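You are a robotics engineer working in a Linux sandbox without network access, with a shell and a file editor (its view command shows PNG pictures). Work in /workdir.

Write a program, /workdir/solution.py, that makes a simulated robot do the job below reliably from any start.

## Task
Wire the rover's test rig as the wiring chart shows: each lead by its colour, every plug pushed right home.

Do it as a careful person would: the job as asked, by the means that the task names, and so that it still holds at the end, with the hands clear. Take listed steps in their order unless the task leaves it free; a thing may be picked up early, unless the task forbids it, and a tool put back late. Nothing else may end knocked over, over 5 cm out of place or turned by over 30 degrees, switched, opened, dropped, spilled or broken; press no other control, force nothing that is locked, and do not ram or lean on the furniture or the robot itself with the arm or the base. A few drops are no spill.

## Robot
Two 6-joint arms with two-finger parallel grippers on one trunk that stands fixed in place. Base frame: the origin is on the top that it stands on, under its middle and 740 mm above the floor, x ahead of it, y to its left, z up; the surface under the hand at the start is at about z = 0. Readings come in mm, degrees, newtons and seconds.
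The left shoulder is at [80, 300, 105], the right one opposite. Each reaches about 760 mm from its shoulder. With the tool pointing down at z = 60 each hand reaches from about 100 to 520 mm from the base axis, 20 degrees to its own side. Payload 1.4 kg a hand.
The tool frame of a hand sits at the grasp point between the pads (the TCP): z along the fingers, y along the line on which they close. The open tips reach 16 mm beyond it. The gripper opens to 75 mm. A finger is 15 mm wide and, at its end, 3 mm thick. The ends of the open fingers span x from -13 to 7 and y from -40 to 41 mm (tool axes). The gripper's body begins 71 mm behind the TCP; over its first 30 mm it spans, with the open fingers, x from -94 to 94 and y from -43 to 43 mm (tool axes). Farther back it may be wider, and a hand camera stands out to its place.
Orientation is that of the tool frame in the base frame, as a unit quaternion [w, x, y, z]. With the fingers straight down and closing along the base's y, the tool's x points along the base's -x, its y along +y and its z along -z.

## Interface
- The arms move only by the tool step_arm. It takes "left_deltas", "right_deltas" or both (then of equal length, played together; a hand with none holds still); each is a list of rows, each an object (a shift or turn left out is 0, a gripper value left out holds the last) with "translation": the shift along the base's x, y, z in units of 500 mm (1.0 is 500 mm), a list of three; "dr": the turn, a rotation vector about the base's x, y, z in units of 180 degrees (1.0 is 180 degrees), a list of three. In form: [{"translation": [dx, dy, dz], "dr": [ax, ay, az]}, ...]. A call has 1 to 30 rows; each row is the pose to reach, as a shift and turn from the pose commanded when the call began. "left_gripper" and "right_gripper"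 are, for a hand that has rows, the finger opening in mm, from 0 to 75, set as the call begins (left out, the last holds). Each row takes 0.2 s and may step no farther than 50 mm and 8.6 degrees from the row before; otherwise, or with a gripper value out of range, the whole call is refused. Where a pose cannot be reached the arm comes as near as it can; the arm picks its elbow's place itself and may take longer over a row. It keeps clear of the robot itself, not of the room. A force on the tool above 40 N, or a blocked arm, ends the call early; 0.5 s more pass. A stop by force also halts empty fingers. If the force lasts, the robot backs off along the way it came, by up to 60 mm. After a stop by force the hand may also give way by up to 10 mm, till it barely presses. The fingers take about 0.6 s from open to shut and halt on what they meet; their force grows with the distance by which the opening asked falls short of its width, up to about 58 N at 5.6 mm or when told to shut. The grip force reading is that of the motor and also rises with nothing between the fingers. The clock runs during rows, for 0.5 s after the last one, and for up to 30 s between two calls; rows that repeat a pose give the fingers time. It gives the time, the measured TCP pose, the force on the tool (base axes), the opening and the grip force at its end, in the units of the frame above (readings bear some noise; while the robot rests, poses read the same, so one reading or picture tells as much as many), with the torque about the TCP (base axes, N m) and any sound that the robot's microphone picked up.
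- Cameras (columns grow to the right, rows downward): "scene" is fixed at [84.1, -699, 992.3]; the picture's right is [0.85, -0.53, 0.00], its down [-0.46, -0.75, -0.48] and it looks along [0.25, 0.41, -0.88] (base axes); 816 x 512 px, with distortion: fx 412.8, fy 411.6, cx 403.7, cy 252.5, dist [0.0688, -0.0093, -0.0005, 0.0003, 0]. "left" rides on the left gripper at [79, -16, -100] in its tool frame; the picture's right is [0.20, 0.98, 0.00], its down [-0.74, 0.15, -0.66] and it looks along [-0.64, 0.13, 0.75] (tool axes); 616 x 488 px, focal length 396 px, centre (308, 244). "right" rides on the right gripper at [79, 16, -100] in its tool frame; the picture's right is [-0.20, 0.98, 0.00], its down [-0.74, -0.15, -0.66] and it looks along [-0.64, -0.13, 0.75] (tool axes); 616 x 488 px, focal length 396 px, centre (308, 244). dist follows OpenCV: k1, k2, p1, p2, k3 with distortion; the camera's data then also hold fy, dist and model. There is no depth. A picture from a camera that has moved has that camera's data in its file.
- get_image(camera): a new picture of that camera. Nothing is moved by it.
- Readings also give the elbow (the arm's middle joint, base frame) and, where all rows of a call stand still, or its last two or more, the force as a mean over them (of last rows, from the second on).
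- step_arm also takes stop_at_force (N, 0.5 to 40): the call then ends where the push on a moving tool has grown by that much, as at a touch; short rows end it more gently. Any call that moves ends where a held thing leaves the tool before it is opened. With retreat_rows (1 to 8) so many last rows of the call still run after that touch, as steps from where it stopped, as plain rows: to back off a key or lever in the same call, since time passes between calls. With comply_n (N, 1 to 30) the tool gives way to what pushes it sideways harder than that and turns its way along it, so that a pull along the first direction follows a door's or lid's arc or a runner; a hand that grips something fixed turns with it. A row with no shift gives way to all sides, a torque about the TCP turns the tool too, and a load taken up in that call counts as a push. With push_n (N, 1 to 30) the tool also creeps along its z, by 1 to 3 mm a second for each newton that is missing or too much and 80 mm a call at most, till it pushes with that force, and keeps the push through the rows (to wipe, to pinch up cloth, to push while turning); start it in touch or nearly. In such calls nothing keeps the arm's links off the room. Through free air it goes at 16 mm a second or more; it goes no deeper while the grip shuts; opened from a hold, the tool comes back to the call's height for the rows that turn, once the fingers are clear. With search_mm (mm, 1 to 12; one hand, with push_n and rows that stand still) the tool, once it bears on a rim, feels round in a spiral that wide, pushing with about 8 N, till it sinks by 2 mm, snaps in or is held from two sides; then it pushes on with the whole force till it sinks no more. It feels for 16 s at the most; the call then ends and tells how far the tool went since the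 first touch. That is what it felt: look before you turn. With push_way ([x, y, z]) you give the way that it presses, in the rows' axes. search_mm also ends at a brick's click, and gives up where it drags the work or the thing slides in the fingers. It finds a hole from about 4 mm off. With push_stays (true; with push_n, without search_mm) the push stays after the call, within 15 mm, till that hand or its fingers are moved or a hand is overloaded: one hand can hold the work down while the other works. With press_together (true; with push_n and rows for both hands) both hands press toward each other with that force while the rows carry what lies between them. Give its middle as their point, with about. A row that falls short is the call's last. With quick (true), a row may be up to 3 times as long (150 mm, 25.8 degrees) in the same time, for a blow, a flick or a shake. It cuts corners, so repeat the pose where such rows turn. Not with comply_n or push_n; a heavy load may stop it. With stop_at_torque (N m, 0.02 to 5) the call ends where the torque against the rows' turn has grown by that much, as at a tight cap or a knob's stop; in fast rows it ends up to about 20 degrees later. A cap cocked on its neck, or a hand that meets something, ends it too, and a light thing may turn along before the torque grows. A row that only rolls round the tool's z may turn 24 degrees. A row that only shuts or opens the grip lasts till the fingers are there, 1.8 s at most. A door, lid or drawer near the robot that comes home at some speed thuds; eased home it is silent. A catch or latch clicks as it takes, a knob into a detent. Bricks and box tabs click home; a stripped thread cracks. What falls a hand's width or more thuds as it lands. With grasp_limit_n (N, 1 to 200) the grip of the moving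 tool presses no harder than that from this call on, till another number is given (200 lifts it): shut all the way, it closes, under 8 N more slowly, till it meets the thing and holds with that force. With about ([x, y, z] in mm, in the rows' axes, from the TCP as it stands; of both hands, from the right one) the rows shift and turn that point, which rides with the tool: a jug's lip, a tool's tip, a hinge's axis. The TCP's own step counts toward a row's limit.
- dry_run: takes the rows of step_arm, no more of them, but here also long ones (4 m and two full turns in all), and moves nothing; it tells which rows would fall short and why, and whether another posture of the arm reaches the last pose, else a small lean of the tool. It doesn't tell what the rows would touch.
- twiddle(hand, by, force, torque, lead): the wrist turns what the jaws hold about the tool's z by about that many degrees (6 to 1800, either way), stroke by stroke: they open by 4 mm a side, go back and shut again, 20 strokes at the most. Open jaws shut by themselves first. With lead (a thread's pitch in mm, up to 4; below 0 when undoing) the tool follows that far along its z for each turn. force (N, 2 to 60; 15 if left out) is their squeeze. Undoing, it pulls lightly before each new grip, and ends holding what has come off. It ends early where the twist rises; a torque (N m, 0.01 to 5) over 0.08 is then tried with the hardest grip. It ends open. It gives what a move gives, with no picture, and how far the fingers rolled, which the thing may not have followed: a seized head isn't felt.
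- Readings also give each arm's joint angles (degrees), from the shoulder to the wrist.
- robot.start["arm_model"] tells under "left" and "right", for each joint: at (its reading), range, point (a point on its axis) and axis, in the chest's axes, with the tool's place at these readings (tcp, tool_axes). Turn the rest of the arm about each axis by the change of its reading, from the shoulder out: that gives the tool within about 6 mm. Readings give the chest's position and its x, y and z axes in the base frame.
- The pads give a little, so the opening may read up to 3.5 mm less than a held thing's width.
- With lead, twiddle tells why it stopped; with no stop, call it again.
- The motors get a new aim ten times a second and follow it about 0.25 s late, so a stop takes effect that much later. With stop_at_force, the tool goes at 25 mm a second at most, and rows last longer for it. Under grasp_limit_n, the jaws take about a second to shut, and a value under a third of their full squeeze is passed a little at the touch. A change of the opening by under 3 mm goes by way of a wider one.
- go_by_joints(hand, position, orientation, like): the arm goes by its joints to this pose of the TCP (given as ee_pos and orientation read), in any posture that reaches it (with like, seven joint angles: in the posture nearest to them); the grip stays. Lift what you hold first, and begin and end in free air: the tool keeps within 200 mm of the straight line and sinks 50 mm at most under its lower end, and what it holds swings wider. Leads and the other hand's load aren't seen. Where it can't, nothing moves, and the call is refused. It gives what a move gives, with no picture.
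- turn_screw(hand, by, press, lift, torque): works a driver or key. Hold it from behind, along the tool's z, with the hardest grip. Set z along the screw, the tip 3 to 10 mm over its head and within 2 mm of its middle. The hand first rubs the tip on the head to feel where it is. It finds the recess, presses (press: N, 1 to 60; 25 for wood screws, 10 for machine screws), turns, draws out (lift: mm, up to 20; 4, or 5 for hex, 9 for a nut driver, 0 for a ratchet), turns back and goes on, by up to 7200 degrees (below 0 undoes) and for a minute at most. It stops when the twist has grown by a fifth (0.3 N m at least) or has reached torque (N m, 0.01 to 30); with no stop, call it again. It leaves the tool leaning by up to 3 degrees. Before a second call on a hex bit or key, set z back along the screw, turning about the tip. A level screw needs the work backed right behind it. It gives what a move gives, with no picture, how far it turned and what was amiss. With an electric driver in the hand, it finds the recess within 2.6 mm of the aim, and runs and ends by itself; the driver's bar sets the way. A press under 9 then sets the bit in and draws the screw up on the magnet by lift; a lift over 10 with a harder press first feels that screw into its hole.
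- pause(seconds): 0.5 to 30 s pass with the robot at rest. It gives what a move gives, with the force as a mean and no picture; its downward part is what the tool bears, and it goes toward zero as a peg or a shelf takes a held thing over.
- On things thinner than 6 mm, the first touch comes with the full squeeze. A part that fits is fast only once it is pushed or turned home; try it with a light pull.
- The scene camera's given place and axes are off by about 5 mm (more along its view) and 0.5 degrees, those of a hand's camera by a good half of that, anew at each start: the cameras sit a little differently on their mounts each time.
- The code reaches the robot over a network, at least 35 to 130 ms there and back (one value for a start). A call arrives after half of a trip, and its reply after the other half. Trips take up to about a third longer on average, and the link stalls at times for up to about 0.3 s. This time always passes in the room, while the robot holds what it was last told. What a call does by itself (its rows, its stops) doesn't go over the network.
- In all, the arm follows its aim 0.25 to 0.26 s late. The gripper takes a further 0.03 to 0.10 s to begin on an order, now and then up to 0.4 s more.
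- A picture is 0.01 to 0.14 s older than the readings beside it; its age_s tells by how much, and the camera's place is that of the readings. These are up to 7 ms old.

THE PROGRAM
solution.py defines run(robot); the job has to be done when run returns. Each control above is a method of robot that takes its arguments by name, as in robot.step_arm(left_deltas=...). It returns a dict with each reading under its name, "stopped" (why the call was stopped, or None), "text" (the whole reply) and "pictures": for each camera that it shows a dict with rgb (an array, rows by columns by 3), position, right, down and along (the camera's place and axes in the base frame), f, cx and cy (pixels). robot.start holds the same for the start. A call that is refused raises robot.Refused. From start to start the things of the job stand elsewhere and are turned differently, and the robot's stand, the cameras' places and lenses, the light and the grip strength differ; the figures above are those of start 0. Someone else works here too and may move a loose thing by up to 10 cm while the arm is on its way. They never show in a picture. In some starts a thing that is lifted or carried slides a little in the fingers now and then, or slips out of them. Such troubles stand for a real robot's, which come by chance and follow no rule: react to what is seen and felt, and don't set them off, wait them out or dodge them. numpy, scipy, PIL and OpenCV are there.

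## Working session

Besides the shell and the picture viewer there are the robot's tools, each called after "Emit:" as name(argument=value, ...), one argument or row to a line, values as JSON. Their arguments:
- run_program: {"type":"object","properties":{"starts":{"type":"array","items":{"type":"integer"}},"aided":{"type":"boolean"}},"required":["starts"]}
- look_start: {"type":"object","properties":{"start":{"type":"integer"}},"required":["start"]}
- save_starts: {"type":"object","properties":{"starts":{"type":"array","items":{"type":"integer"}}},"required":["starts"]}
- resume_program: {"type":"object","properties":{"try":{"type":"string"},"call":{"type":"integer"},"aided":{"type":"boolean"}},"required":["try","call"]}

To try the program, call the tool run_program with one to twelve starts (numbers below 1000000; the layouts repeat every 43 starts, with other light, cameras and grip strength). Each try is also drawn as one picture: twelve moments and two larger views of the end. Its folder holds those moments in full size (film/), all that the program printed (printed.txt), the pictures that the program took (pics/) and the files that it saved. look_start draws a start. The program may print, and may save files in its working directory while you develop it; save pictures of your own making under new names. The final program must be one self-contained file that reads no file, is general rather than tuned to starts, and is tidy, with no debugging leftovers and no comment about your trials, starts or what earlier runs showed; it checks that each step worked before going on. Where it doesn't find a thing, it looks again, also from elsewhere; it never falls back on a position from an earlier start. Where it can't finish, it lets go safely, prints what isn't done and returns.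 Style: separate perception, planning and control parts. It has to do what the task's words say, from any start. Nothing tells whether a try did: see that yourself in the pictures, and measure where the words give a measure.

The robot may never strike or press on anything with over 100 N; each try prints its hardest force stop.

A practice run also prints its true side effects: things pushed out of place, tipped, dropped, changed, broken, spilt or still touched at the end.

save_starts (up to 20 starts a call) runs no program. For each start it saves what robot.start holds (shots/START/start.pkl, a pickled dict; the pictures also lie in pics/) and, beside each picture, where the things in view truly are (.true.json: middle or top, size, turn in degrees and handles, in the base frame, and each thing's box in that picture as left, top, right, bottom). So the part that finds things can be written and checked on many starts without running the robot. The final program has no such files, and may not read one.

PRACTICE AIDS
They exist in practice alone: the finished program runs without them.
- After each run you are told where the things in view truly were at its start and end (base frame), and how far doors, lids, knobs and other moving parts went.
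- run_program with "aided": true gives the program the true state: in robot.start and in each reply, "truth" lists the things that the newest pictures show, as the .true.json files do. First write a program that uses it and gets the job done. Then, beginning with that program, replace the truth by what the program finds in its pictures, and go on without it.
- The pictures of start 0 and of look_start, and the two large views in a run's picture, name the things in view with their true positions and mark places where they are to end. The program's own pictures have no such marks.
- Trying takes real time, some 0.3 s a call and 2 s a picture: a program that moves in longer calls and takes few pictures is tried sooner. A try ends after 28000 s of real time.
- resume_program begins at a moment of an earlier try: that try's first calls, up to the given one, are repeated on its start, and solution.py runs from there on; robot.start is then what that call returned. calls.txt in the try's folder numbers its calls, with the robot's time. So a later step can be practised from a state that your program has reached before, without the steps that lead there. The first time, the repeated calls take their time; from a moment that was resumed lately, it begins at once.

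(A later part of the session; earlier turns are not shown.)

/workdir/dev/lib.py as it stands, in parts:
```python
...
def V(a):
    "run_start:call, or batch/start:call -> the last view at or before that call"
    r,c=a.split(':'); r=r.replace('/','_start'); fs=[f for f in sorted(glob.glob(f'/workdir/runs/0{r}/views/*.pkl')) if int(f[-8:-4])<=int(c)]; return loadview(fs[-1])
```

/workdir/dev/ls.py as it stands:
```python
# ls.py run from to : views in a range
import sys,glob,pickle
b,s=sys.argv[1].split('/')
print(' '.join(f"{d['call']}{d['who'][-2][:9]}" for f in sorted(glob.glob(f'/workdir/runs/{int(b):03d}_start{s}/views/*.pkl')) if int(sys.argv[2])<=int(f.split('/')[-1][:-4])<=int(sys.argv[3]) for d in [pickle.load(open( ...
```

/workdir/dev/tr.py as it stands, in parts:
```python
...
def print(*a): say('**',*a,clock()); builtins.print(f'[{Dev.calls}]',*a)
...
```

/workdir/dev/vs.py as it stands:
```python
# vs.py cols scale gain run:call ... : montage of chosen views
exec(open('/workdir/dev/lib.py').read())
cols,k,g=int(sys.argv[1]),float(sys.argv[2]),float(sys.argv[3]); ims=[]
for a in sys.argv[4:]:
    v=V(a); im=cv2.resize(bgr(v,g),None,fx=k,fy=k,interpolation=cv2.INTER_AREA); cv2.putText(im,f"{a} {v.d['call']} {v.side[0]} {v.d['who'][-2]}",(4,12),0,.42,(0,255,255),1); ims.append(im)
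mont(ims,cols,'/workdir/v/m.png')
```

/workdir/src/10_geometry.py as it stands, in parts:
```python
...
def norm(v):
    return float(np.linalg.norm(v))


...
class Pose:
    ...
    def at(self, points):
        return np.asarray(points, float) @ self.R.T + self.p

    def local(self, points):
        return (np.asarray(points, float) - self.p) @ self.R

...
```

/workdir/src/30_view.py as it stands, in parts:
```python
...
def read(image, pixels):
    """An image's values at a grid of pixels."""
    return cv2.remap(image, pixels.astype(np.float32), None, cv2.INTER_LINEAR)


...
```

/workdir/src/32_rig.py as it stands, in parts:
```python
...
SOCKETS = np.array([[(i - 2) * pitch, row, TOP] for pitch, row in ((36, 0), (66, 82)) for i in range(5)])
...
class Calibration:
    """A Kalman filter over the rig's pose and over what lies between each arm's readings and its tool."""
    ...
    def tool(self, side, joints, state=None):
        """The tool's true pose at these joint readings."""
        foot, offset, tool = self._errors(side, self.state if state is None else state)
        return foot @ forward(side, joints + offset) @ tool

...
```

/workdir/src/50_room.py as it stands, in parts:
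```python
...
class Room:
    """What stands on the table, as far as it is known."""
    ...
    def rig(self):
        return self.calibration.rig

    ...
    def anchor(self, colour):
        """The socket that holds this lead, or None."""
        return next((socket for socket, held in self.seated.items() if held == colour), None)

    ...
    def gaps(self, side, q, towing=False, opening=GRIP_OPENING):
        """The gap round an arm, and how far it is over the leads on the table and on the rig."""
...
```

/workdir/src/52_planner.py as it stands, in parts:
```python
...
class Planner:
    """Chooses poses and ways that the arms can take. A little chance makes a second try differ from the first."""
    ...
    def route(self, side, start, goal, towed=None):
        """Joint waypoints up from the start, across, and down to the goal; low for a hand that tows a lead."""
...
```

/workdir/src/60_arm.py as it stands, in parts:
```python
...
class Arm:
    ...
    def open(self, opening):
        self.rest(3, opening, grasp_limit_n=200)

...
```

```bash
cd /workdir && OMP_NUM_THREADS=1 python3 dev/vs.py 5 0.62 1.2 46/1:678 46/1:703 46/1:729 46/1:754 46/1:775 46/15:390 46/15:414 46/15:437 46/29:407 46/29:430 46/21:702 46/21:727 46/21:751 46/22:434 46/22:456 46/16:424 46/16:448 46/16:465 46/6:472 46/6:497
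```

```text
(no output)
```

View /workdir/v/m.png

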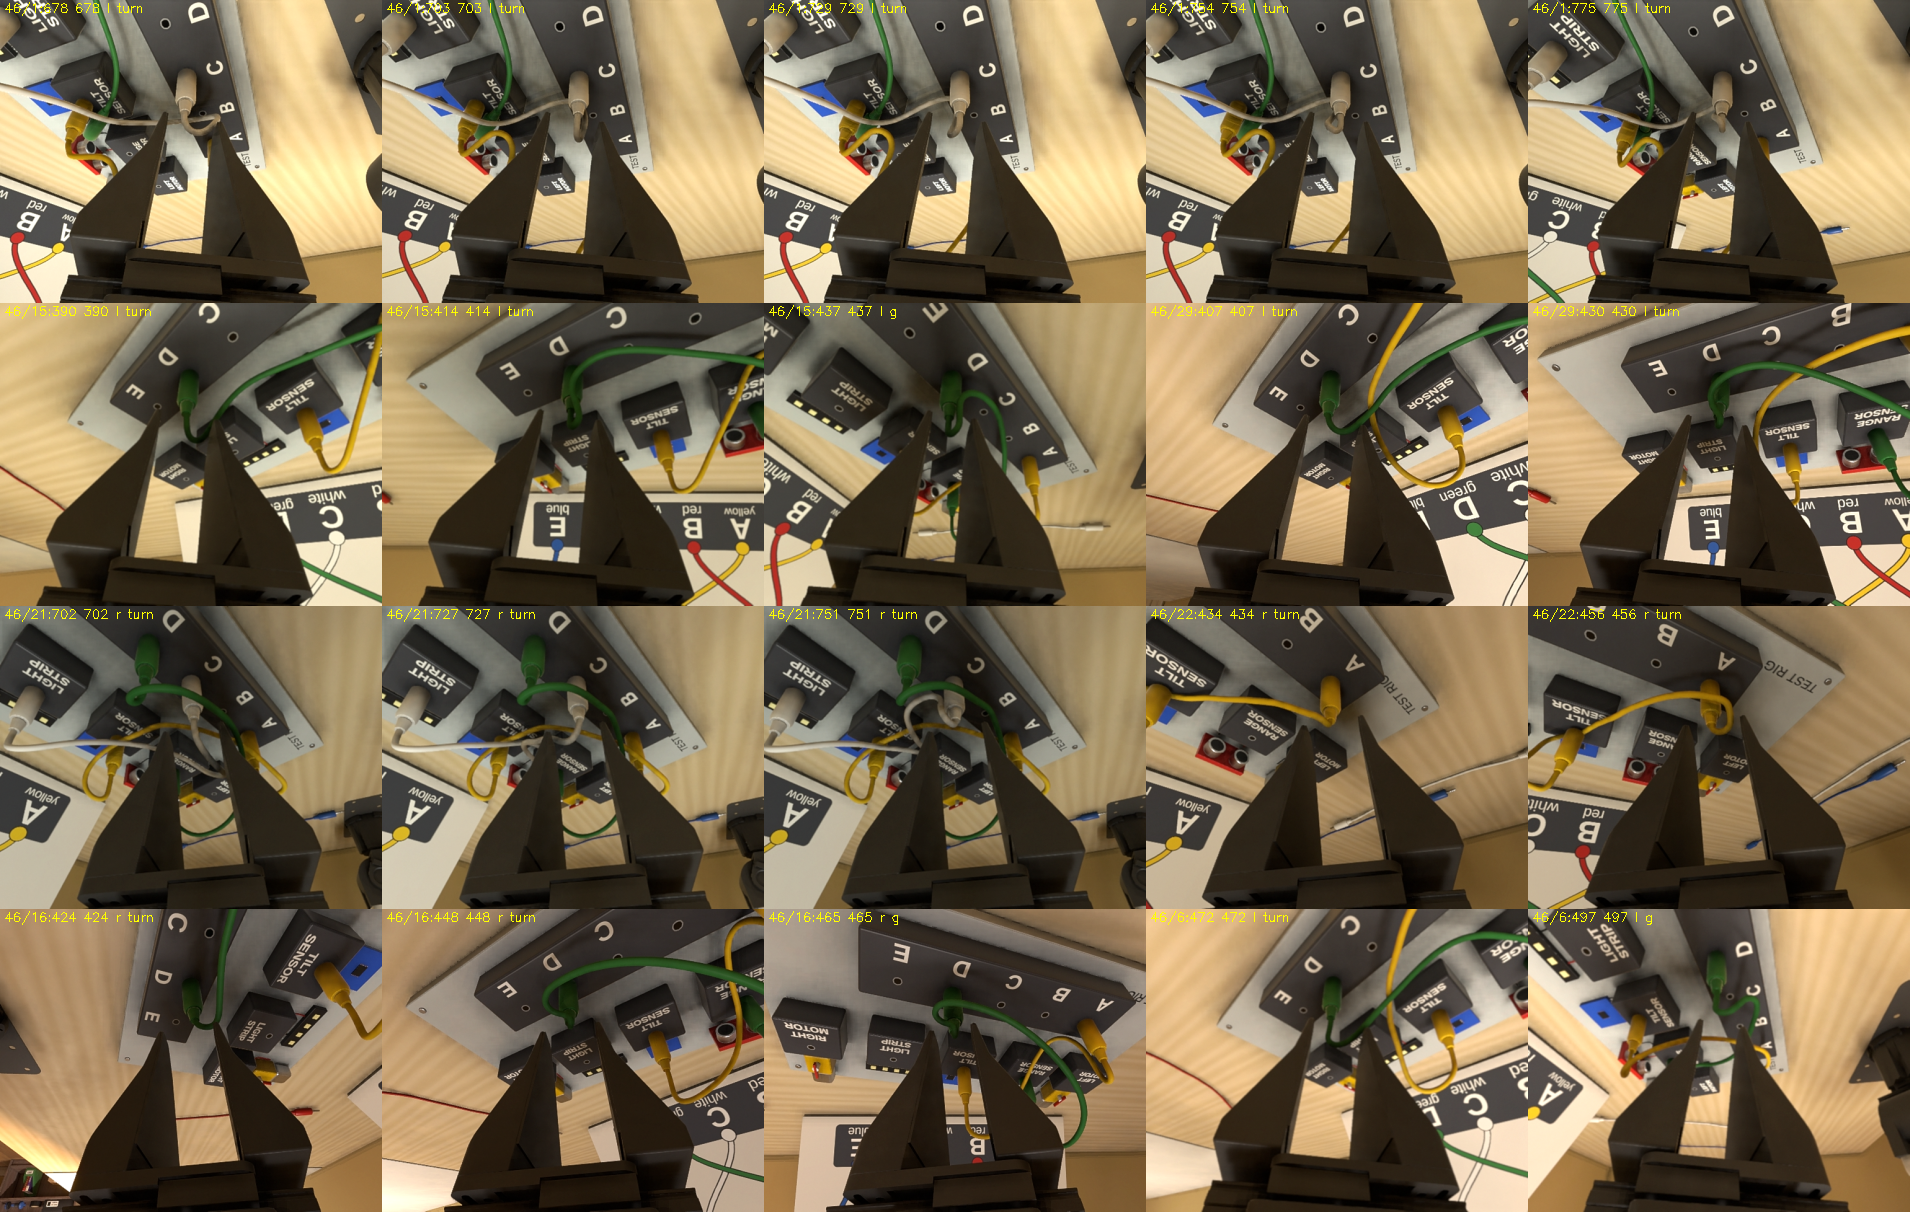

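```bash
cd /workdir && cat > dev/rt.py <<'E'
exec(open('/workdir/dev/lib.py').read())
def go(a,b,seated,col):
    v,w=V(a),V(b); cal=Calibration(); cal.state=v.d['state'].copy(); room=Room(cal); room.seated=seated; pl=Planner(room)
    room.chart=room.likely_chart
    way=[v.joints]+pl.route(v.side,v.joints,w.joints,col)
    an=room.rig.at(SOCKETS[room.anchor(col)])
    for q0,q1 in zip(way,way[1:]):
        for q in np.linspace(q0,q1,3):
            p=cal.tool(v.side,q); print(a,'tcp',room.rig.local(p.p).round(),'cam',room.rig.local(p.at(v.mount.p)).round(),'d %.0f'%norm(p.p-an),np.round(room.gaps(v.side,q,True)))
go('46/1:344','46/1:346',{0:'yellow',7:'yellow',3:'green'},'green')
go('46/28:857','46/28:859',{0:'yellow',7:'yellow',3:'green',6:'green',2:'white',8:'white',5:'red'},'red')
E
OMP_NUM_THREADS=1 python3 dev/rt.py; ls runs/046_start1 runs/046_start1/film | head -40; sed -n 343,348p runs/046_start1/calls.txt | cut -c1-300
```

```text
46/1:344 tcp [121. -61.  87.] cam [ 137. -184.  126.] d 115 [46. 21.]
46/1:344 tcp [125. -58. 139.] cam [ 141. -180.  177.] d 146 [71. 65.]
46/1:344 tcp [121. -61. 190.] cam [ 137. -184.  228.] d 184 [ 74. 102.]
46/1:344 tcp [121. -61. 190.] cam [ 137. -184.  228.] d 184 [ 74. 102.]
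46/1:344 tcp [ 50.  12. 194.] cam [  71. -101.  252.] d 155 [101.  53.]
46/1:344 tcp [-66.  65. 190.] cam [-48. -41. 261.] d 193 [96. 16.]
46/1:344 tcp [-66.  65. 190.] cam [-48. -41. 261.] d 193 [96. 16.]
46/1:344 tcp [-67.  68. 144.] cam [-49. -27. 229.] d 161 [72.  8.]
46/1:344 tcp [-66.  65.  98.] cam [-48. -18. 196.] d 134 [ 39. -23.]
46/28:857 tcp [-156.  -54.   90.] cam [-136. -181.  123.] d 147 [ 8. 18.]
46/28:857 tcp [-158.  -51.  141.] cam [-139. -179.  174.] d 170 [35. 35.]
46/28:857 tcp [-156.  -54.  190.] cam [-136. -181.  223.] d 204 [75. 68.]
46/28:857 tcp [-156.  -54.  190.] cam [-136. -181.  223.] d 204 [75. 68.]
46/28:857 tcp [-99. -32. 188.] cam [ -84. -149.  249.] d 190 [54. 14.]
46/28:857 tcp [-39. -22. 190.] cam [ -19. -127.  269.] d 205 [51. 14.]
46/28:857 tcp [-39. -22. 190.] cam [ -19. -127.  269.] d 205 [51. 14.]
46/28:857 tcp [-39. -17. 144.] cam [ -19. -117.  230.] d 171 [43.  1.]
46/28:857 tcp [-39. -22.  97.] cam [ -19. -115.  190.] d 151 [ 19. -11.]
runs/046_start1:
calls.txt
film
film.png
log.txt
pics
printed.txt
solution.py
views

runs/046_start1/film:
00_0s.png
01_72s.png
02_122s.png
03_238s.png
04_372s.png
05_639s.png
06_791s.png
07_1086s.png
08_1339s.png
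09_1826s.png
10_2131s.png
11_2367s.png
343 489.6 s step_arm
344 489.6 s get_image
345 494.0 s step_arm
346 494.1 s get_image
347 498.4 s step_arm
348 498.5 s get_image
```

```bash
cd /workdir && diff old/src044/50_room.py src/50_room.py; diff old/src044/52_planner.py src/52_planner.py | head -80
```

```text
29c29
<     shares = np.clip((points - start) @ (end - start) / norm(end - start) ** 2, 0, 1)
---
>     shares = np.clip((points - start) @ (end - start) / max(norm(end - start), 1) ** 2, 0, 1)
61a62,70
>     @contextmanager
>     def without(self, socket):
>         """The room as it is for a hand that is to grip the plug in a socket."""
>         seated, self.seated = self.seated, {other: held for other, held in self.seated.items() if other != socket}
>         try:
>             yield
>         finally:
>             self.seated = seated
> 
102c111
<             headroom = min(headroom, min(self.distances(plug)[0], plug[0, 2] - 5) - 34)
---
>             headroom = min(headroom, min(self.distances(plug)[0], plug[0, 2] - 5, self._arch_distance(plug)) - 34)
108a118,122
>     def free_near(self, sockets):
>         """Whether a lead in these sockets could fall over another socket that is still free."""
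>         free = [i for i in range(len(SOCKETS)) if i not in self.seated and i not in sockets]
>         return bool((line_distances(SOCKETS[free], SOCKETS[sockets[0]], SOCKETS[sockets[-1]]) < 100).any())
> 
124a139,145
> 
>     def _arch_distance(self, point):
>         """How far a point is from the walls that the wired leads stand in."""
>         ends = self.rig.at(SOCKETS)
>         aside = min((line_distances(point * vec(1, 1, 0) + UP * TOP, ends[a], ends[b])[0]
>                      for a, b in combinations(self.seated, 2) if self.seated[a] == self.seated[b]), default=np.inf)
>         return np.hypot(aside, max(point[0, 2] - ARCH_TOP + 20, 0))
7a8
> STANDING_SLANT = 12               # at which a plug in a socket is gripped
9c10
< TETHER, TAUT = 210, 235           # how far from its socket a lead's free end lies, and how far it can be taken
---
> TETHER, TAUT = 200, 235           # how far from its socket a lead's free end lies, and how far it can be taken
13c14
< SWIVEL_RADIUS, FIRST_TILT, LAST_LEAN = 26, -11, 12
---
> SWIVEL_RADIUS, FIRST_TILT, LAST_LEAN = 26, -11, 20
43c44
<         first_lean = max(FIRST_TILT - self.slant, LAST_LEAN + 10)
---
>         first_lean = max(FIRST_TILT - self.slant, LAST_LEAN + 6)
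98c99
<         for height in (60, 90, 120, 150) if towed else (70, 120, 170, 210):
---
>         for height in (60, 90, 120, 155, 190) if towed else (70, 120, 170, 210):
178c179
<         for (corner, facing), turn, tilt in product(faces, (0, -15, 15, -28, 28), (30, 34, 26, 21)):
---
>         for (corner, facing), turn, tilt in product(faces, (0, -15, 15, -28, 28), (35, 31, 39, 27)):
183c184
<                     + (turn / 16) ** 2 + abs(31 - tilt) / 8)
---
>                     + (turn / 16) ** 2 + abs(35 - tilt) / 8)
206a208
>         A lead that hangs from a device would end up twisted by a whole turn, so the hub is filled first.
208a211
>         twisted = 8 if room.free_near(sockets) else 1.5
213c216
<             end = Plug(colour, anchor + level(yaw - drift) * TETHER + UP * BODY_RADIUS, level(yaw + 1.5 * drift))
---
>             end = Plug(colour, anchor + level(yaw - drift) * TETHER + UP * BODY_RADIUS, level(yaw + 2 * drift))
220c223
<                     + max(0, 240 - from_feet) / 25 + 2 * room.trouble(end, 70))
---
>                     + max(0, 240 - from_feet) / 25 + 2 * room.trouble(end, 70) + twisted * (socket not in HUB))
239c242,244
<         return self.can(grasp.side, pose, pose.shifted(UP * 50)) and self.room.distances(laid.tip[None])[0] > 25
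---
>         ends = laid.point([-PIN_LENGTH, 50])
>         return (self.room.is_open(ends).all() and ends[:, 0].min() > TABLE_FRONT + 70
>                 and self.room.distances(ends[:1])[0] > 25 and self.can(grasp.side, pose, pose.shifted(UP * 50)))
265a271,294
> 
>     def twist(self, anchor, lying, socket, axes):
>         """How far a lead is twisted when a hand has taken its free end from where it lay into a socket.
> 
>         Turning either plug to the left in its socket takes so much twist out.
>         """
>         rig = self.room.rig
>         chord, lay = (heading(spot - SOCKETS[anchor]) for spot in (SOCKETS[socket], rig.local(lying)))
>         if anchor not in HUB and abs(lay) > 90:
>             chord += 360
>         return 2 * (chord - 90) + wrap(90 - lay) - wrap(heading(rig.R.T @ axes[:, 1]) - 180)
> 
>     def stroke(self, side, socket, angle):
>         """Tool axes from which a plug can be turned in its socket by the most of an angle, and that much; or None."""
>         rig, way = self.room.rig, np.sign(angle)
>         turns = way * np.arange(-60, 61, 10)
>         axes = [hand_axes(heading(rig.R[:, 1]) + turn, STANDING_SLANT) for turn in turns]
>         with self.room.without(socket):
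>             free = [self.can(side, *[Pose.placing(GRIP_POINT, rig.at(SOCKETS[socket]) + UP * (GRIP_SPOT + rise), R)
>                                      for rise in (0, 32)], gap=1, opening=SOCKET_OPENING) for R in axes]
>         options = [(abs(abs(angle) - 10 * (last - first)) + abs(turns[first] + turns[last]) / 8,
>                     (axes[first], turns[last] - turns[first]))
>                    for first, last in combinations(range(len(turns)), 2) if all(free[first:last + 1])]
>         return self.cheapest(options, lambda option: abs(option[1]) > 20)
```

```bash
cd /workdir && sed -n 75,187p src/32_rig.py; grep -n -A3 "neither arm" runs/046_start1/log.txt | cut -c1-170 | head -20; sed -n '/^\[668\]/,/^\[746\]/p' runs/046_start9/log.txt | grep -v press | cut -c1-170
```

```text
            points = rig.at(middle + LABEL_GRID)
            if view.sample(view.clear, points).min() < 1:
                continue
            area = abs(cv2.contourArea(view.project(points[[0, 0, -1, -1], [0, -1, -1, 0]]).astype(np.float32)))
            if area > self.labels.get(i, (0, None))[0]:
                self.labels[i] = area, view.sample(view.grey, points)

    def find(self, view, rig, reach):
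        """The marks seen within `reach` of where they are expected: their indices and pixels."""
        corner = vec(-165 - reach, -32 - reach, TOP)
        size = int((330 + 2 * reach) / CELL), int((127 + 2 * reach) / CELL)
        grey, clear = (view.top_view(image, Pose(rig.at(corner), rig.R), CELL, size)
                       for image in (view.grey, view.clear))
        rings = [corner + vec(*cell, 0) * CELL for cell in peaks(ring_score(grey) * (clear > 0.99), 8, 20, 0.05)]
        candidates = [(i, spot) for i, socket in enumerate(SOCKETS) for spot in rings if norm(spot - socket) < reach]
        half = np.array(LABEL_GRID.shape[1::-1]) // 2
        for i, (_, label) in self.labels.items():
            middle = np.round((LABELS[i] - corner)[:2] / CELL).astype(int)
            low = middle - half - int(reach / CELL)
            high = middle + half + int(reach / CELL) + 1
            match = cv2.matchTemplate(grey[low[1]:high[1], low[0]:high[0]], label, cv2.TM_CCOEFF_NORMED)
            for col, row in peaks(match, 8, 1 if reach < 20 else 4, 0.8 if reach < 20 else 0.6):
                spot = corner + np.r_[(fine_peak(match, col, row) + low + half) * CELL, 0]
                if view.sample(view.clear, rig.at(spot + LABEL_GRID)).mean() > 0.97:
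                    candidates.append((len(SOCKETS) + i, spot))
        if reach < 20:
            found = consensus(candidates, 2) or [(i, spot) for i, spot in candidates if i >= len(SOCKETS)]
        else:
            found = consensus(candidates, 5)
        spots = [ring_middle(view, rig, spot) if i < len(SOCKETS) else spot for i, spot in found]
        return np.array([i for i, _ in found], int), view.project(rig.at(np.reshape(spots, (-1, 3))))


class Calibration:
    """A Kalman filter over the rig's pose and over what lies between each arm's readings and its tool."""

    OFFSET, SLACK, FOOT_SHIFT, FOOT_TURN, TOOL_SHIFT, TOOL_TURN = (
        slice(0, 6), slice(6, 12), slice(12, 15), slice(15, 18), slice(18, 21), slice(21, 24))
    ARM_SPREAD = np.r_[2, 1.5, 2, 2.5, 2.5, 3, [0.22] * 6, [5] * 3, [0.7] * 3, [2.5] * 3, [0.4] * 3]
    RIG_SPREAD = vec(150, 150, 30)
    ARM = {"left": np.arange(3, 27), "right": np.arange(27, 51)}
    PIXEL_NOISE = 0.3

    def __init__(self):
        self.state = np.zeros(51)
        self.covariance = np.diag(np.r_[self.RIG_SPREAD, self.ARM_SPREAD, self.ARM_SPREAD] ** 2)
        self.last_joints = {side: np.zeros(6) for side in SIDES}

    @property
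    def rig(self):
        return self._rig(self.state)

    def guess_rig(self, pose):
        self.state[:3] = pose.p[0], pose.p[1], heading(pose.R[:, 0])

    def tool(self, side, joints, state=None):
        """The tool's true pose at these joint readings."""
        foot, offset, tool = self._errors(side, self.state if state is None else state)
        return foot @ forward(side, joints + offset) @ tool

    def joints(self, side, pose):
        """The joint readings at which the tool truly has this pose, or None."""
        foot, offset, tool = self._errors(side, self.state)
        q = inverse(side, foot.inverse() @ pose @ tool.inverse())
        return None if q is None else q - offset

    def update(self, view, marks, pixels, rig_moved=False):
        """Take in the marks seen in a picture; tell whether they made sense."""
        used = np.r_[0, 1, 2, self.ARM[view.side]]
        state, covariance = self._aged(view, rig_moved)

        def predict(x):
            camera = self.tool(view.side, view.joints, x) @ view.mount
            return view.project(self._rig(x).at(MARKS[marks]), camera).ravel()

        x, noise = state.copy(), np.full(2 * len(marks), self.PIXEL_NOISE)
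        for step in range(5):
            expected = predict(x)
            miss = pixels.ravel() - expected
            if step > 1:
                noise = self.PIXEL_NOISE * np.maximum(1, np.linalg.norm(miss.reshape(-1, 2), axis=1) / 0.6).repeat(2)
            slope = np.zeros((len(miss), len(x)))
            slope[:, used] = np.array([(predict(x + 0.01 * np.eye(len(x))[i]) - expected) / 0.01 for i in used]).T
            gain = covariance @ slope.T @ np.linalg.inv(slope @ covariance @ slope.T + np.diag(noise ** 2))
            x = state + gain @ (miss + slope @ (x - state))
        change = (x - state)[used]
        surprise = change @ np.linalg.solve(covariance[np.ix_(used, used)], change)
        if np.median(np.abs(pixels.ravel() - predict(x))) > 1 or surprise > 150:
            return False
        self.state, self.covariance = x, covariance - gain @ slope @ covariance
        self.last_joints[view.side] = view.joints
        return True

    def _aged(self, view, rig_moved):
        """The estimate before a picture: the joints' slack is drawn anew as they move, and the rig may creep."""
        slack = self.ARM[view.side][self.SLACK]
        kept = np.ones(len(self.state))
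        kept[slack] = 0.9 * np.exp(-np.abs(view.joints - self.last_joints[view.side]) / 2)
        fresh = np.zeros(len(self.state))
        fresh[slack] = (1 - kept[slack] ** 2) * self.ARM_SPREAD[self.SLACK] ** 2
        fresh[:3] = (self.RIG_SPREAD if rig_moved else vec(0.3, 0.3, 0.1)) ** 2
        return self.state * kept, self.covariance * np.outer(kept, kept) + np.diag(fresh)

    @staticmethod
    def _rig(state):
        return Pose(vec(state[0], state[1], 0), rot_z(state[2]))

    def _errors(self, side, state):
        x = state[self.ARM[side]]
        foot = Pose.placing(FOOT[side], FOOT[side] + x[self.FOOT_SHIFT], rot(x[self.FOOT_TURN]))
        return foot, x[self.OFFSET] + x[self.SLACK], Pose(x[self.TOOL_SHIFT], rot(x[self.TOOL_TURN]))


91:[399] ** Trying again: neither arm reaches the green lead. t587 w1072 c49
92-[401] rig [197.6 189.9   0. ] -113
93-[425] search [green[248. -37.  -2.] rig[194. 130.] y-18 d1 s0.68]
94:[425] ** Trying again: neither arm reaches the green lead. t628 w1119 c52
95-[427] rig [200.1 191.2   0. ] -112
96-[494] search []
97-[494] ** Trying again: the green lead was not found. t750 w1257 c60
--
100:[521] ** Trying again: neither arm reaches the green lead. t796 w1305 c62
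101-[523] rig [198.8 189.4   0. ] -112
102-[523] search [white[192. 724.   8.] rig[-492. -209.] y164 d0 s0.96 white[461. 598.   3.] rig[-477.   88.] y-21 d0 s0.92]
103-[523] > pick left white[461. 598.   3.] rig[-477.   88.] y-21 d0 s0.92 G(left t28 away)
[668]     PUSH True green D slant 16.6 s 3.0 x 17.5 y 1.3 sc 0.56 t958 w1734 c54
[671]     gap D green None true y0.0 y0.0
[678] search [green[ 228. -403.    8.] rig[179.   3.] y-40 d-2 s0.89]
[678] > rearrange green[ 228. -403.    8.] rig[179.   3.] y-40 d-2 s0.89 3
[678] > lay_out_anew green 3
[678] > unplug right green 3
[691]    grip 0.0 43.3 at [ 266.4 -266.3   54.9]
[691]   SETBACK in unplug the green plug has left socket D
[691]   SETBACK in lay_out_anew the green plug has left socket D
[691]   SETBACK in rearrange the green plug has left socket D
[691] ** Trying again: the green plug has left socket D. t990 w1796 c57
[696] rig [ 279.9 -231.4    0. ] -107
[738] search [green[ 227. -400.    8.] rig[176.  -1.] y-40 d-0 s0.87]
[738] ** Trying again: neither arm reaches the green lead. t1074 w1904 c66
[740] rig [ 278.4 -231.8    0. ] -107
[742] search [green[ 232. -413.    4.] rig[187.   8.] y-40 d1 s0.75]
[742] ** Trying again: neither arm reaches the green lead. t1082 w1915 c68
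[744] rig [ 278.6 -230.     0. ] -107
[746] search [green[ 220. -402.    6.] rig[181.  -6.] y-41 d-0 s0.93]
```

```bash
cd /workdir && python3 dev/ls.py 46/9 210 540 | cut -c1-600;  python3 dev/ls.py 46/9 620 750; OMP_NUM_THREADS=1 python3 dev/vs.py 4 0.75 1.2 46/9:217 46/9:300 46/9:535 46/9:538 46/9:629 46/9:668 46/9:671 46/9:681 46/9:693 46/9:738 46/1:358 46/1:399; sed -n '/^\[215\]/,/^\[330\]/p' runs/046_start9/log.txt | grep -v press | cut -c1-170
```

```text
215il 217il 227il 238il 254il 271il 281il 297il 301il 312il 333il 349il 365il 381il 397il 401il 410il 429il 445il 451il 467il 484il 488il 498il 515il 538g
627il 629il 649il 668il 671g 674view_of 676view_of 678view_of 680unplug 696find_rig_ 698view_of 700view_of 703view_of 705view_of 708view_of 710view_of 712view_of 714view_of 717view_of 719view_of 722view_of 724view_of 726view_of 728view_of 731view_of 734view_of 736view_of 738view_of 740find_rig_ 742view_of 744find_rig_ 746view_of 748find_rig_
[215]    sits True slant 6.1 s 15.2 x 8.0 y 0.5 sc 0.86
[217]     approach slant 6.2 s 15.3 x 7.9 y 0.5 sc 0.91 turn 0
[227]      aim [-1.1 -0.1] h 9.2 lean 1.7 lag 2.1 miss [ 5.4 -4.5  0. ] slant 7.1 s 16.9 x 6.7 y 0.2 sc 0.86 3 lean 0.8
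[238]      aim [0.2 0.2] h 4.7 lean 0.8 lag 1.7 miss [ 0.2  2.6 -4.9] slant 7.2 s 16.5 x 6.8 y 0.3 sc 0.87 3 lean 1.8
[254]      aim [-1.7  0. ] h 4.6 lean 1.7 lag 2.1 miss [ 0.   0.7 -4. ] slant 7.9 s 17.3 x 6.2 y 0.2 sc 0.79 3 lean 2.5
[271]      aim [-0.9 -0.4] h 3.9 lean 2.6 lag 2.2 miss [-0.1 -0.6 -2.5] slant 9.4 s 18.8 x 5.0 y -0.1 sc 0.79 3 lean 4.3
[281]      aim [-0.3 -0. ] h 4.0 lean 3.9 lag 2.1 miss [-0.3 -0.2 -4.3] slant 7.7 s 17.0 x 6.4 y 0.2 sc 0.81 3 lean 2.5
[297]      aim [-0.8 -0.8] h 4.0 lean 2.5 lag 2.1 miss [-0.5 -0.7 -4.1] slant 8.1 s 17.4 x 6.1 y 0.1 sc 0.83 3 lean 2.9
[301]     approach slant 7.2 s 15.8 x 7.4 y 0.3 sc 0.86 turn 0
[312]      aim [-0.   0.1] h 8.2 lean 1.7 lag 2.2 miss [ 6.2 -5.2  0. ] slant 8.5 s 17.9 x 5.8 y 0.0 sc 0.87 3 lean 1.1
[333]      aim [ 0.6 -0.2] h 4.7 lean 1.2 lag 1.9 miss [ 0.4  1.9 -3.3] slant 8.7 s 18.0 x 5.7 y 0.0 sc 0.75 3 lean 2.6
[349]      aim [-1.8 -0.4] h 2.9 lean 2.8 lag 2.1 miss [-0.8  0.3 -3.3] slant 8.9 s 18.3 x 5.4 y -0.0 sc 0.77 3 lean 3.1
[365]      aim [-1.2 -0.1] h 2.8 lean 3.0 lag 2.1 miss [-0.6  0.4 -4.1] slant 8.0 s 17.3 x 6.2 y 0.1 sc 0.78 3 lean 2.0
[381]      aim [-0.9 -0.2] h 3.4 lean 1.8 lag 2.1 miss [-0.3  0.2 -4. ] slant 7.9 s 17.3 x 6.2 y 0.1 sc 0.81 3 lean 1.8
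[397]      aim [-1.  -0.5] h 3.8 lean 1.7 lag 2.1 miss [-0.2  0.1 -3.9] slant 8.1 s 17.4 x 6.2 y 0.1 sc 0.76 3 lean 2.1
[401]     approach slant 7.2 s 15.7 x 7.4 y 0.3 sc 0.85 turn -0
[410]      aim [0.5 0.9] h 8.9 lean 1.8 lag 1.8 miss [ 6.9 -5.4  0. ] slant 7.7 s 17.3 x 6.3 y 0.1 sc 0.88 3 lean 0.6
[429]      aim [ 2.2 -0.1] h 4.8 lean 0.5 lag 1.5 miss [ 1.1  0.9 -4.4] slant 7.7 s 16.8 x 6.6 y 0.2 sc 0.88 3 lean 1.0
[445]      aim [-1.  -0.2] h 4.2 lean 1.0 lag 2.1 miss [-0.2 -0.8 -3.9] slant 8.3 s 17.6 x 6.0 y 0.1 sc 0.87 3 lean 1.8
[451]      aim [-0.1 -0.1] h 3.9 lean 2.0 lag 2.3 miss [-0.2 -0.7 -3.8] slant 8.4 s 17.5 x 6.0 y 0.1 sc 0.84 3 lean 2.2
[467]      aim [-0.8 -0. ] h 3.4 lean 2.1 lag 2.0 miss [ 0.  -0.1 -4.1] slant 8.0 s 17.0 x 6.4 y 0.2 sc 0.78 3 lean 1.9
[484]      aim [-0.9 -0.2] h 3.9 lean 1.8 lag 2.3 miss [ 0.2 -0.2 -3.4] slant 8.6 s 17.8 x 5.8 y 0.1 sc 0.82 3 lean 2.7
[488]     approach slant 7.4 s 15.9 x 7.3 y 0.3 sc 0.89 turn 15
[498]      aim [0.6 0.6] h 8.2 lean 1.8 lag 2.1 miss [ 7.6 -4.6  0. ] slant 7.8 s 18.6 x 5.4 y 0.0 sc 0.88 3 lean 0.9
[515]      aim [0.5 0.4] h 4.5 lean 0.7 lag 1.8 miss [ 0.1  2.1 -3.5] slant 7.4 s 17.9 x 5.9 y 0.1 sc 0.86 3 lean 0.2
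[529]      aim [-1.5  1.8] h -0.5 lean 2.1 lower True -0.2
[532]    ! heard: snap
[535]     PUSH True yellow TILT SENSOR slant 7.4 s 17.9 x 5.9 y 0.1 sc 0.86 t767 w1304 c45
[538]     gap TILT SENSOR yellow None true y0.0 y0.0
[539] TWIST yellow -205 twist 149 yaws [65.0, -33.0] z (115.0, 152.0) | y115
[565]     gap A yellow 1.5 true y1.0 y0.0
[566] TURN yellow -120.0 twist 29 yaws [-56.0, -33.0] z (88.0, 112.0) | y88 rig moved [ 1.2 -0.2] 0.6 t810 w1385 c46
[590]     gap A yellow 3.0 true y0.0 y0.0
[591] TURN yellow -80.0 twist -48 yaws [-132.0, -33.0] z (94.0, 119.0) | y94 rig moved [-0.   0.1] 0.7 t848 w1464 c47
[591] search [green[ 498. -593.    1.] rig[285. 312.] y19 d0 s0.86 green[ 211. -684.    8.] rig[456.  65.] y-160 d0 s0.85]
[591] > pick right green[ 498. -593.    1.] rig[285. 312.] y19 d0 s0.86 G(right t28 away)
[602]   < pick [green[ 503. -589.    7.] rig[280. 317.] y17 d1 s0.77 G(right t34 away)] 1s
[602] > lay_out right L(D end [228.  57.] land [281. 125.]) 335
[605]   swivel S([ -0.  -28.   18.5] y-17 a-55 t35)
[627]    sits True slant 15.7 s 8.5 x 12.5 y 0.3 sc 0.75
[629]     approach slant 18.3 s 12.0 x 8.7 y -0.1 sc 0.79 turn 0
[649]      aim [1.4 1.1] h 9.8 lean 2.9 lag 0.9 miss [ 7.5 10.5  0. ] slant 16.5 s 2.9 x 17.6 y 1.3 sc 0.58 3 lean 2.8
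[662]      aim [0.4 0.6] h 2.1 lean 1.4 lower True -0.4
[668]     PUSH True green D slant 16.6 s 3.0 x 17.5 y 1.3 sc 0.56 t958 w1734 c54
[671]     gap D green None true y0.0 y0.0
[678] search [green[ 228. -403.    8.] rig[179.   3.] y-40 d-2 s0.89]
[678] > rearrange green[ 228. -403.    8.] rig[179.   3.] y-40 d-2 s0.89 3
[678] > lay_out_anew green 3
[678] > unplug right green 3
[691]    grip 0.0 43.3 at [ 266.4 -266.3   54.9]
[691]   SETBACK in unplug the green plug has left socket D
[691]   SETBACK in lay_out_anew the green plug has left socket D
[691]   SETBACK in rearrange the green plug has left socket D
[691] ** Trying again: the green plug has left socket D. t990 w1796 c57
[696] rig [ 279.9 -231.4    0. ] -107
[738] search [green[ 227. -400.    8.] rig[176.  -1.] y-40 d-0 s0.87]
[738] ** Trying again: neither arm reaches the green lead. t1074 w1904 c66
[740] rig [ 278.4 -231.8    0. ] -107
[742] search [green[ 232. -413.    4.] rig[187.   8.] y-40 d1 s0.75]
[742] ** Trying again: neither arm reaches the green lead. t1082 w1915 c68
[744] rig [ 278.6 -230.     0. ] -107
[746] search [green[ 220. -402.    6.] rig[181.  -6.] y-41 d-0 s0.93]
[746] ** Trying again: neither arm reaches the green lead. t1091 w1926 c69
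[748] rig [ 277.8 -227.9    0. ] -107
[754]    (not registered)
[814]    (not registered)
[814] search []
[814] ** Trying again: the green lead was not found. t1234 w2098 c84
[816] rig [ 279.1 -230.8    0. ] -106
[820]    (not registered)
[860] search [green[ 230. -401.    7.] rig[177.  -1.] y-39 d-0 s0.88]
[860] ** Trying again: neither arm reaches the green lead. t1322 w2209 c94
[862] rig [ 277.7 -230.7    0. ] -106
[864] search [green[ 233. -411.    7.] rig[186.   7.] y-39 d-0 s0.85]
[864] ** Trying again: neither arm reaches the green lead. t1330 w2221 c95
[866] rig [ 277.9 -228.5    0. ] -106
[866] search [white[187. 130.  -3.] rig[-319. -187.] y179 d-0 s0.93 white[489. 133.  -2.] rig[-406.  103.] y-2 d1 s0.89]
[866] > pick left white[187. 130.  -3.] rig[-319. -187.] y179 d-0 s0.93 G(left t0 toward)
[879]   < pick [white[190. 144.  -3.] rig[-333. -188.] y-179 d-1 s0.85 G(left t0 toward)] 2s
[879] > lay_down left white[190. 144.  -3.] rig[-333. -188.] y-179 d-1 s0.85 G(left t0 toward) white[184. 132.   6.] rig[-320. -190.] y140 d-0 s0.00
[884] search [white[184. 132.   6.] rig[-320. -190.] y140 d-0 s0.00 white[489. 133.  -2.] rig[-406.  103.] y-2 d1 s0.89]
[884] > pick right white[184. 132.   6.] rig[-320. -190.] y140 d-0 s0.00 G(right t28 away)
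[896]   < pick [white[183. 112.  -7.] rig[-301. -185.] y157 d-1 s0.99 G(right t28 away)] 2s
[896] > lay_out right L(C end [-177.  -93.] land [-264.  -76.]) 335
[899]   swivel S([-120.  -41.    0.] y-16 a-63 t35)
[919]    sits True slant 3.4 s 15.9 x 8.0 y 0.5 sc 0.89
[921]     approach slant 6.1 s 26.0 x 1.0 y -1.4 sc 0.68 turn 0
[936]      aim [0.4 1.1] h 9.6 lean 2.8 lag 1.2 miss None slant 3.0 s 12.0 x 10.2 y 1.1 sc 0.68 2 lean 3.8
[940]     approach slant 5.1 s 22.8 x 3.5 y -0.8 sc 0.75 turn 0
[955]      aim [0.2 0.2] h 10.4 lean 2.5 lag 1.3 miss None slant 11.2 s 15.6 x 7.3 y 0.6 sc 0.62 2 lean 7.5
[959]     approach slant 4.3 s 18.2 x 6.4 y -0.0 sc 0.65 turn -0
[972]      aim [-0.1  0.2] h 10.4 lean 2.5 lag 1.2 miss None slant 3.0 s 9.4 x 11.8 y 1.6 sc 0.54 2 lean 2.4
[976]     approach slant 6.3 s 25.9 x 1.1 y -1.4 sc 0.76 turn 0
[992]      aim [0.8 0.8] h 9.7 lean 2.6 lag 1.0 miss [5.8 6.  0. ] slant 20.3 s 22.5 x -1.0 y -0.6 sc 0.55 2 lean 15.1
[994] ** Trying again: the white plug would not go into socket C. t1511 w2557 c110
[996] > put_down right L(C end [-179.  -95.] land [-266.  -79.])
[1002] rig [ 279.8 -231.5    0. ] -106
[1004] search [white[227. -32.   7.] rig[-177. -105.] y-29 d0 s0.89]
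[1004] > pick right white[227. -32.   7.] rig[-177. -105.] y-29 d0 s0.89 G(right t28 away)
[1017]   < pick [white[228. -26.   5.] rig[-183. -106.] y-29 d-2 s0.28 G(right t28 away)] 4s
[1017] > lay_out right L(C end [-178.  -92.] land [-265.  -75.]) 335
[1020]   swivel S([-36.  -28.   18.5] y-16 a-61 t35)
[1042]    sits True slant 10.6 s 14.9 x 9.0 y 0.4 sc 0.90
[1044]     approach slant 9.9 s 14.1 x 9.6 y 0.6 sc 0.89 turn 0
[1059]      aim [-0.   1.6] h 7.2 lean 1.7 lag 2.1 miss [ 8.7 -7.2  0. ] slant 11.3 s 16.3 x 7.9 y 0.3 sc 0.93 3 lean 1.9
[1069]      aim [ 0.  -0.2] h 4.2 lean 1.9 lower True -0.5
[1072]    ! heard: snap
[1075]     PUSH True white C slant 11.3 s 16.3 x 7.9 y 0.3 sc 0.93 t1630 w2821 c120
[1078]     gap C white -0.5 true y0.0 y0.0 w0.0
[1081] search [white[257. -75.   9.] rig[-145.  -65.] y58 d11 s0.97]
[1081] > pick right white[257. -75.   9.] rig[-145.  -65.] y58 d11 s0.97 G(right t22 away)
[1095]   < pick [white[258. -74.   7.] rig[-144.  -63.] y60 d4 s1.00 G(right t14 away)] 2s
[1095]   swivel S([-36.  -28.   18.5] y-16 a-61 t35)
[1120]    sits True slant -3.8 s 8.0 x 8.4 y 0.6 sc 0.78
[1122]     approach slant -3.6 s 8.3 x 8.3 y 0.6 sc 0.82 turn 15
[1134]    (not registered)
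[1134]      aim [0.6 1.3] h 28.3 lean 2.6 lag 1.0 miss None slant -3.1 s 7.6 x 8.6 y 0.6 sc 0.82 3 lean 0.5
[1138]     approach slant -2.6 s 7.9 x 8.5 y 0.6 sc 0.86 turn 0
[1155]      aim [2.6 0.8] h 11.2 lean 3.1 lag 2.1 miss None slant -2.4 s 8.0 x 8.5 y 0.5 sc 0.88 3 lean 1.5
[1159]     approach slant -2.5 s 7.7 x 8.6 y 0.6 sc 0.84 turn -0
[1170]      aim [0.2 1.3] h 11.2 lean 2.0 lag 2.3 miss None slant -2.4 s 7.9 x 8.5 y 0.6 sc 0.86 3 lean 1.8
[1174]     approach slant -2.3 s 8.0 x 8.5 y 0.5 sc 0.83 turn 0
[1196]    (not registered)
[1196]      aim [-2.2  1.4] h 9.1 lean 1.2 lag 2.3 miss None slant -1.7 s 8.8 x 8.1 y 0.4 sc 0.78 3 lean 2.8
[1199] ** Trying again: the white plug would not go into socket LIGHT STRIP. t1806 w3257 c142
[1201] > put_down right L(C end [-175.  -92.] land [-262.  -75.])
[1207] rig [ 283.7 -229.2    0. ] -106
[1207] ** Not done, since dev cap. Still to be wired: white, red, blue, green. t1822 w3290 c143
```

View /workdir/v/m.png

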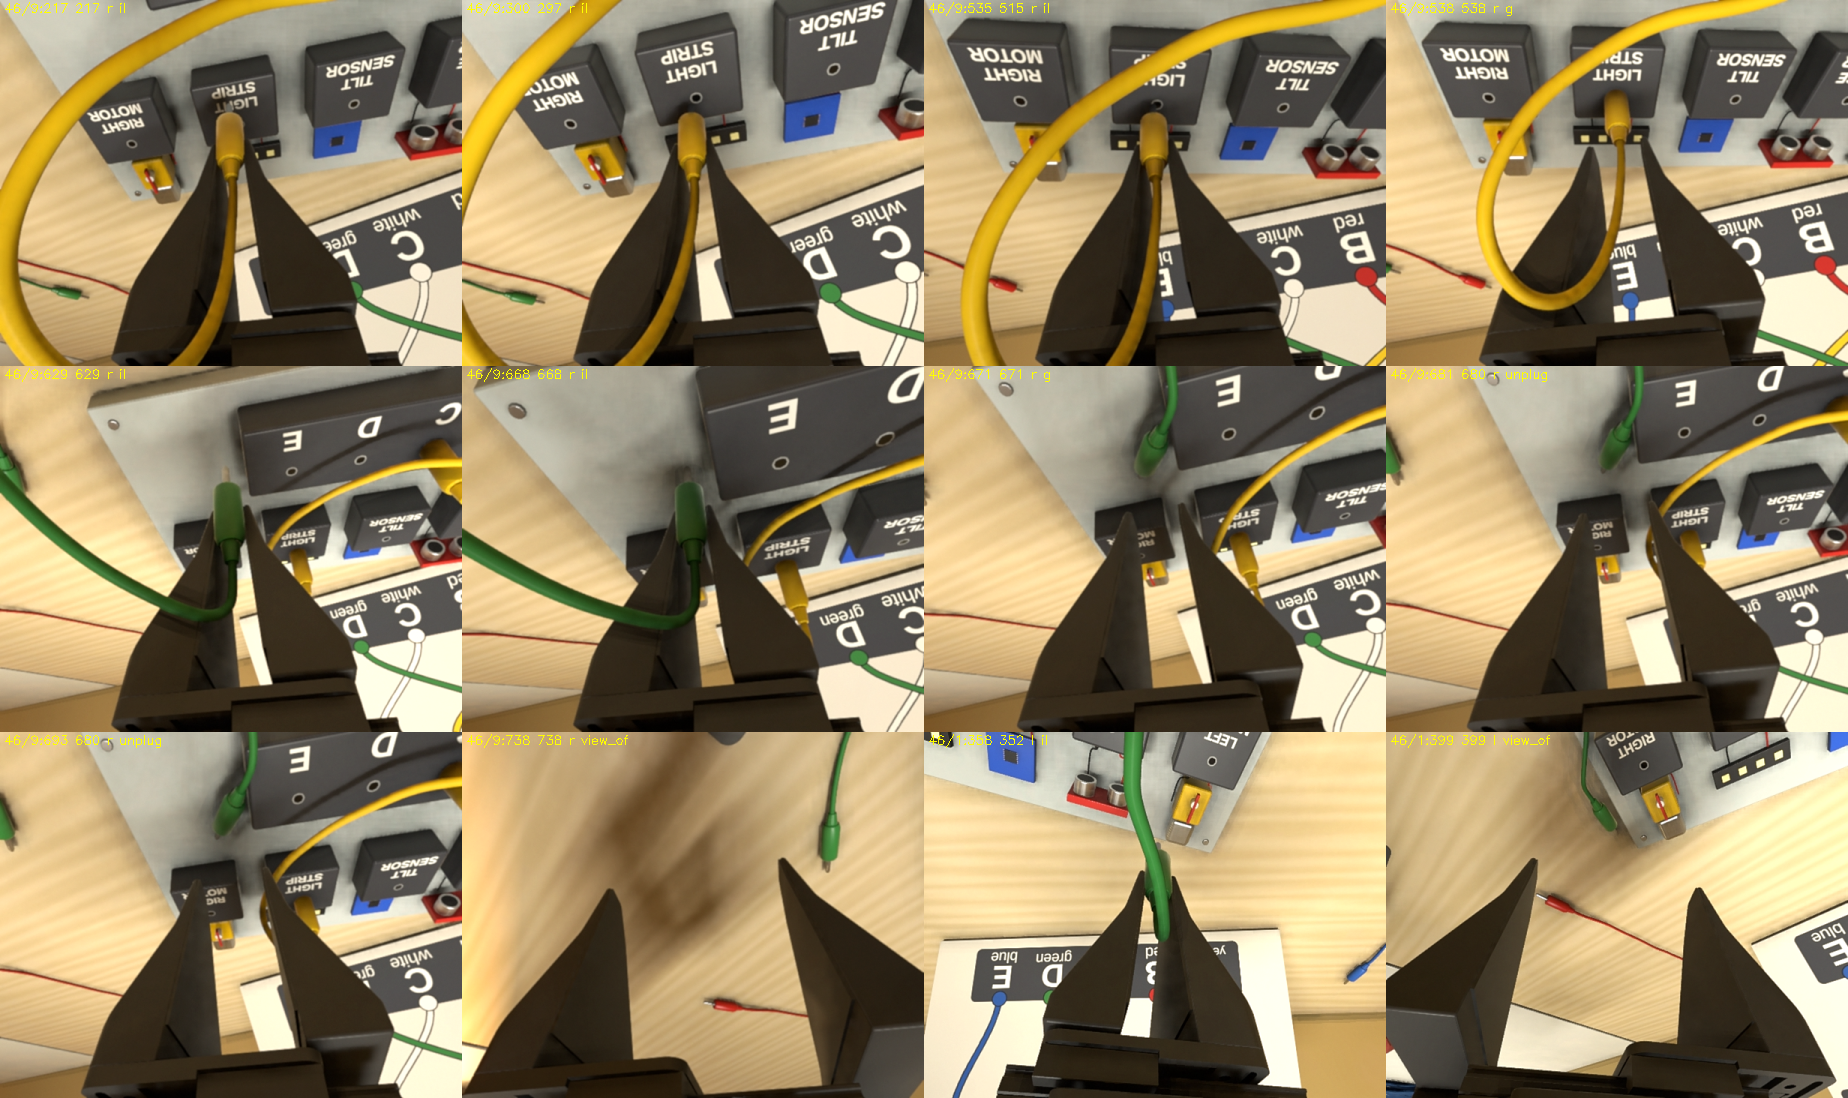

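```bash
cd /workdir && diff old/src044/70_scout.py src/70_scout.py; python3 dev/ls.py 46/9 0 40; python3 dev/ls.py 46/1 0 30;  OMP_NUM_THREADS=1 python3 dev/vs.py 5 0.6 1.2 46/9:6 46/9:8 46/9:10 46/9:12 46/9:14 46/9:16 46/9:18 46/9:20 46/1:8 46/1:10; head -12 runs/046_start9/log.txt | cut -c1-150; ls shots | tr '\n' ' '
```

```text
75c75
<             if self._take_marks(view, 150, 7) and self._take_marks(view, 8, 6):
---
>             if all(self._take_marks(view, within, 6) for within in (150, 35, 8)):
4survey 6survey 9survey 11calibrate 13calibrate 15calibrate 17calibrate 19calibrate 21read_char 23read_char 25read_char 28calibrate 30calibrate 33view_of 35view_of 37view_of 40view_of
4survey 6survey 9survey 12survey 14calibrate 16calibrate 18calibrate 20calibrate 22calibrate 24read_char 26read_char 28read_char
[19] rig [ 285.7 -239.4    0. ] -109 right t24 w35 c5
[25] chart [ 533.1 -203.4  -16. ] -88 {'red': (1, 5), 'green': (3, 6), 'blue': (4, 9), 'yellow': (0, 7), 'white': (2, 8)}
[28]    (not registered)
[46] search [red[ 577. -518.    0.] rig[187. 365.] y17 d1 s0.87 red[ 300. -608.    1.] rig[353. 126.] y-161 d0 s0.84]
[46] search [green[ 498. -593.    1.] rig[282. 311.] y19 d0 s0.86 green[ 211. -684.    8.] rig[451.  63.] y-160 d0 s0.85]
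[46] search [blue[434. 258.  -3.] rig[-515.    5.] y11 d1 s0.90 blue[420. 251.  13.] rig[-504.   -7.] y11 d0 s0.72]
[46] search [yellow[656.  81.  -3.] rig[-409.  269.] y-15 d2 s0.86 yellow[372. 181.  -8.] rig[-424.  -33.] y165 d-3 s0.71]
[46] search [white[187. 130.  -3.] rig[-321. -195.] y179 d-0 s0.93 white[489. 133.  -2.] rig[-412.   93.] y-2 d1 s0.89]
[46] search [yellow[656.  81.  -3.] rig[-409.  269.] y-15 d2 s0.86 yellow[372. 181.  -8.] rig[-424.  -33.] y165 d-3 s0.71]
[46] > pick left yellow[372. 181.  -8.] rig[-424.  -33.] y165 d-3 s0.71 G(left t0 toward)
[59]   < pick [yellow[379. 200.  -7.] rig[-443.  -32.] y163 d-0 s0.99 G(left t7 toward)] 1s
[59] > lay_down left yellow[379. 200.  -7.] rig[-443.  -32.] y163 d-0 s0.99 G(left t7 toward) yellow[265.  58.   6.] rig[-275. -100.] y140 d-0 s0.00
0 1 10 11 12 13 14 15 16 17 18 19 2 20 21 22 23 24 25 26 27 28 29 3 30 31 32 33 34 35 36 37 38 39 4 40 41 42 5 6 7 8 9 
```

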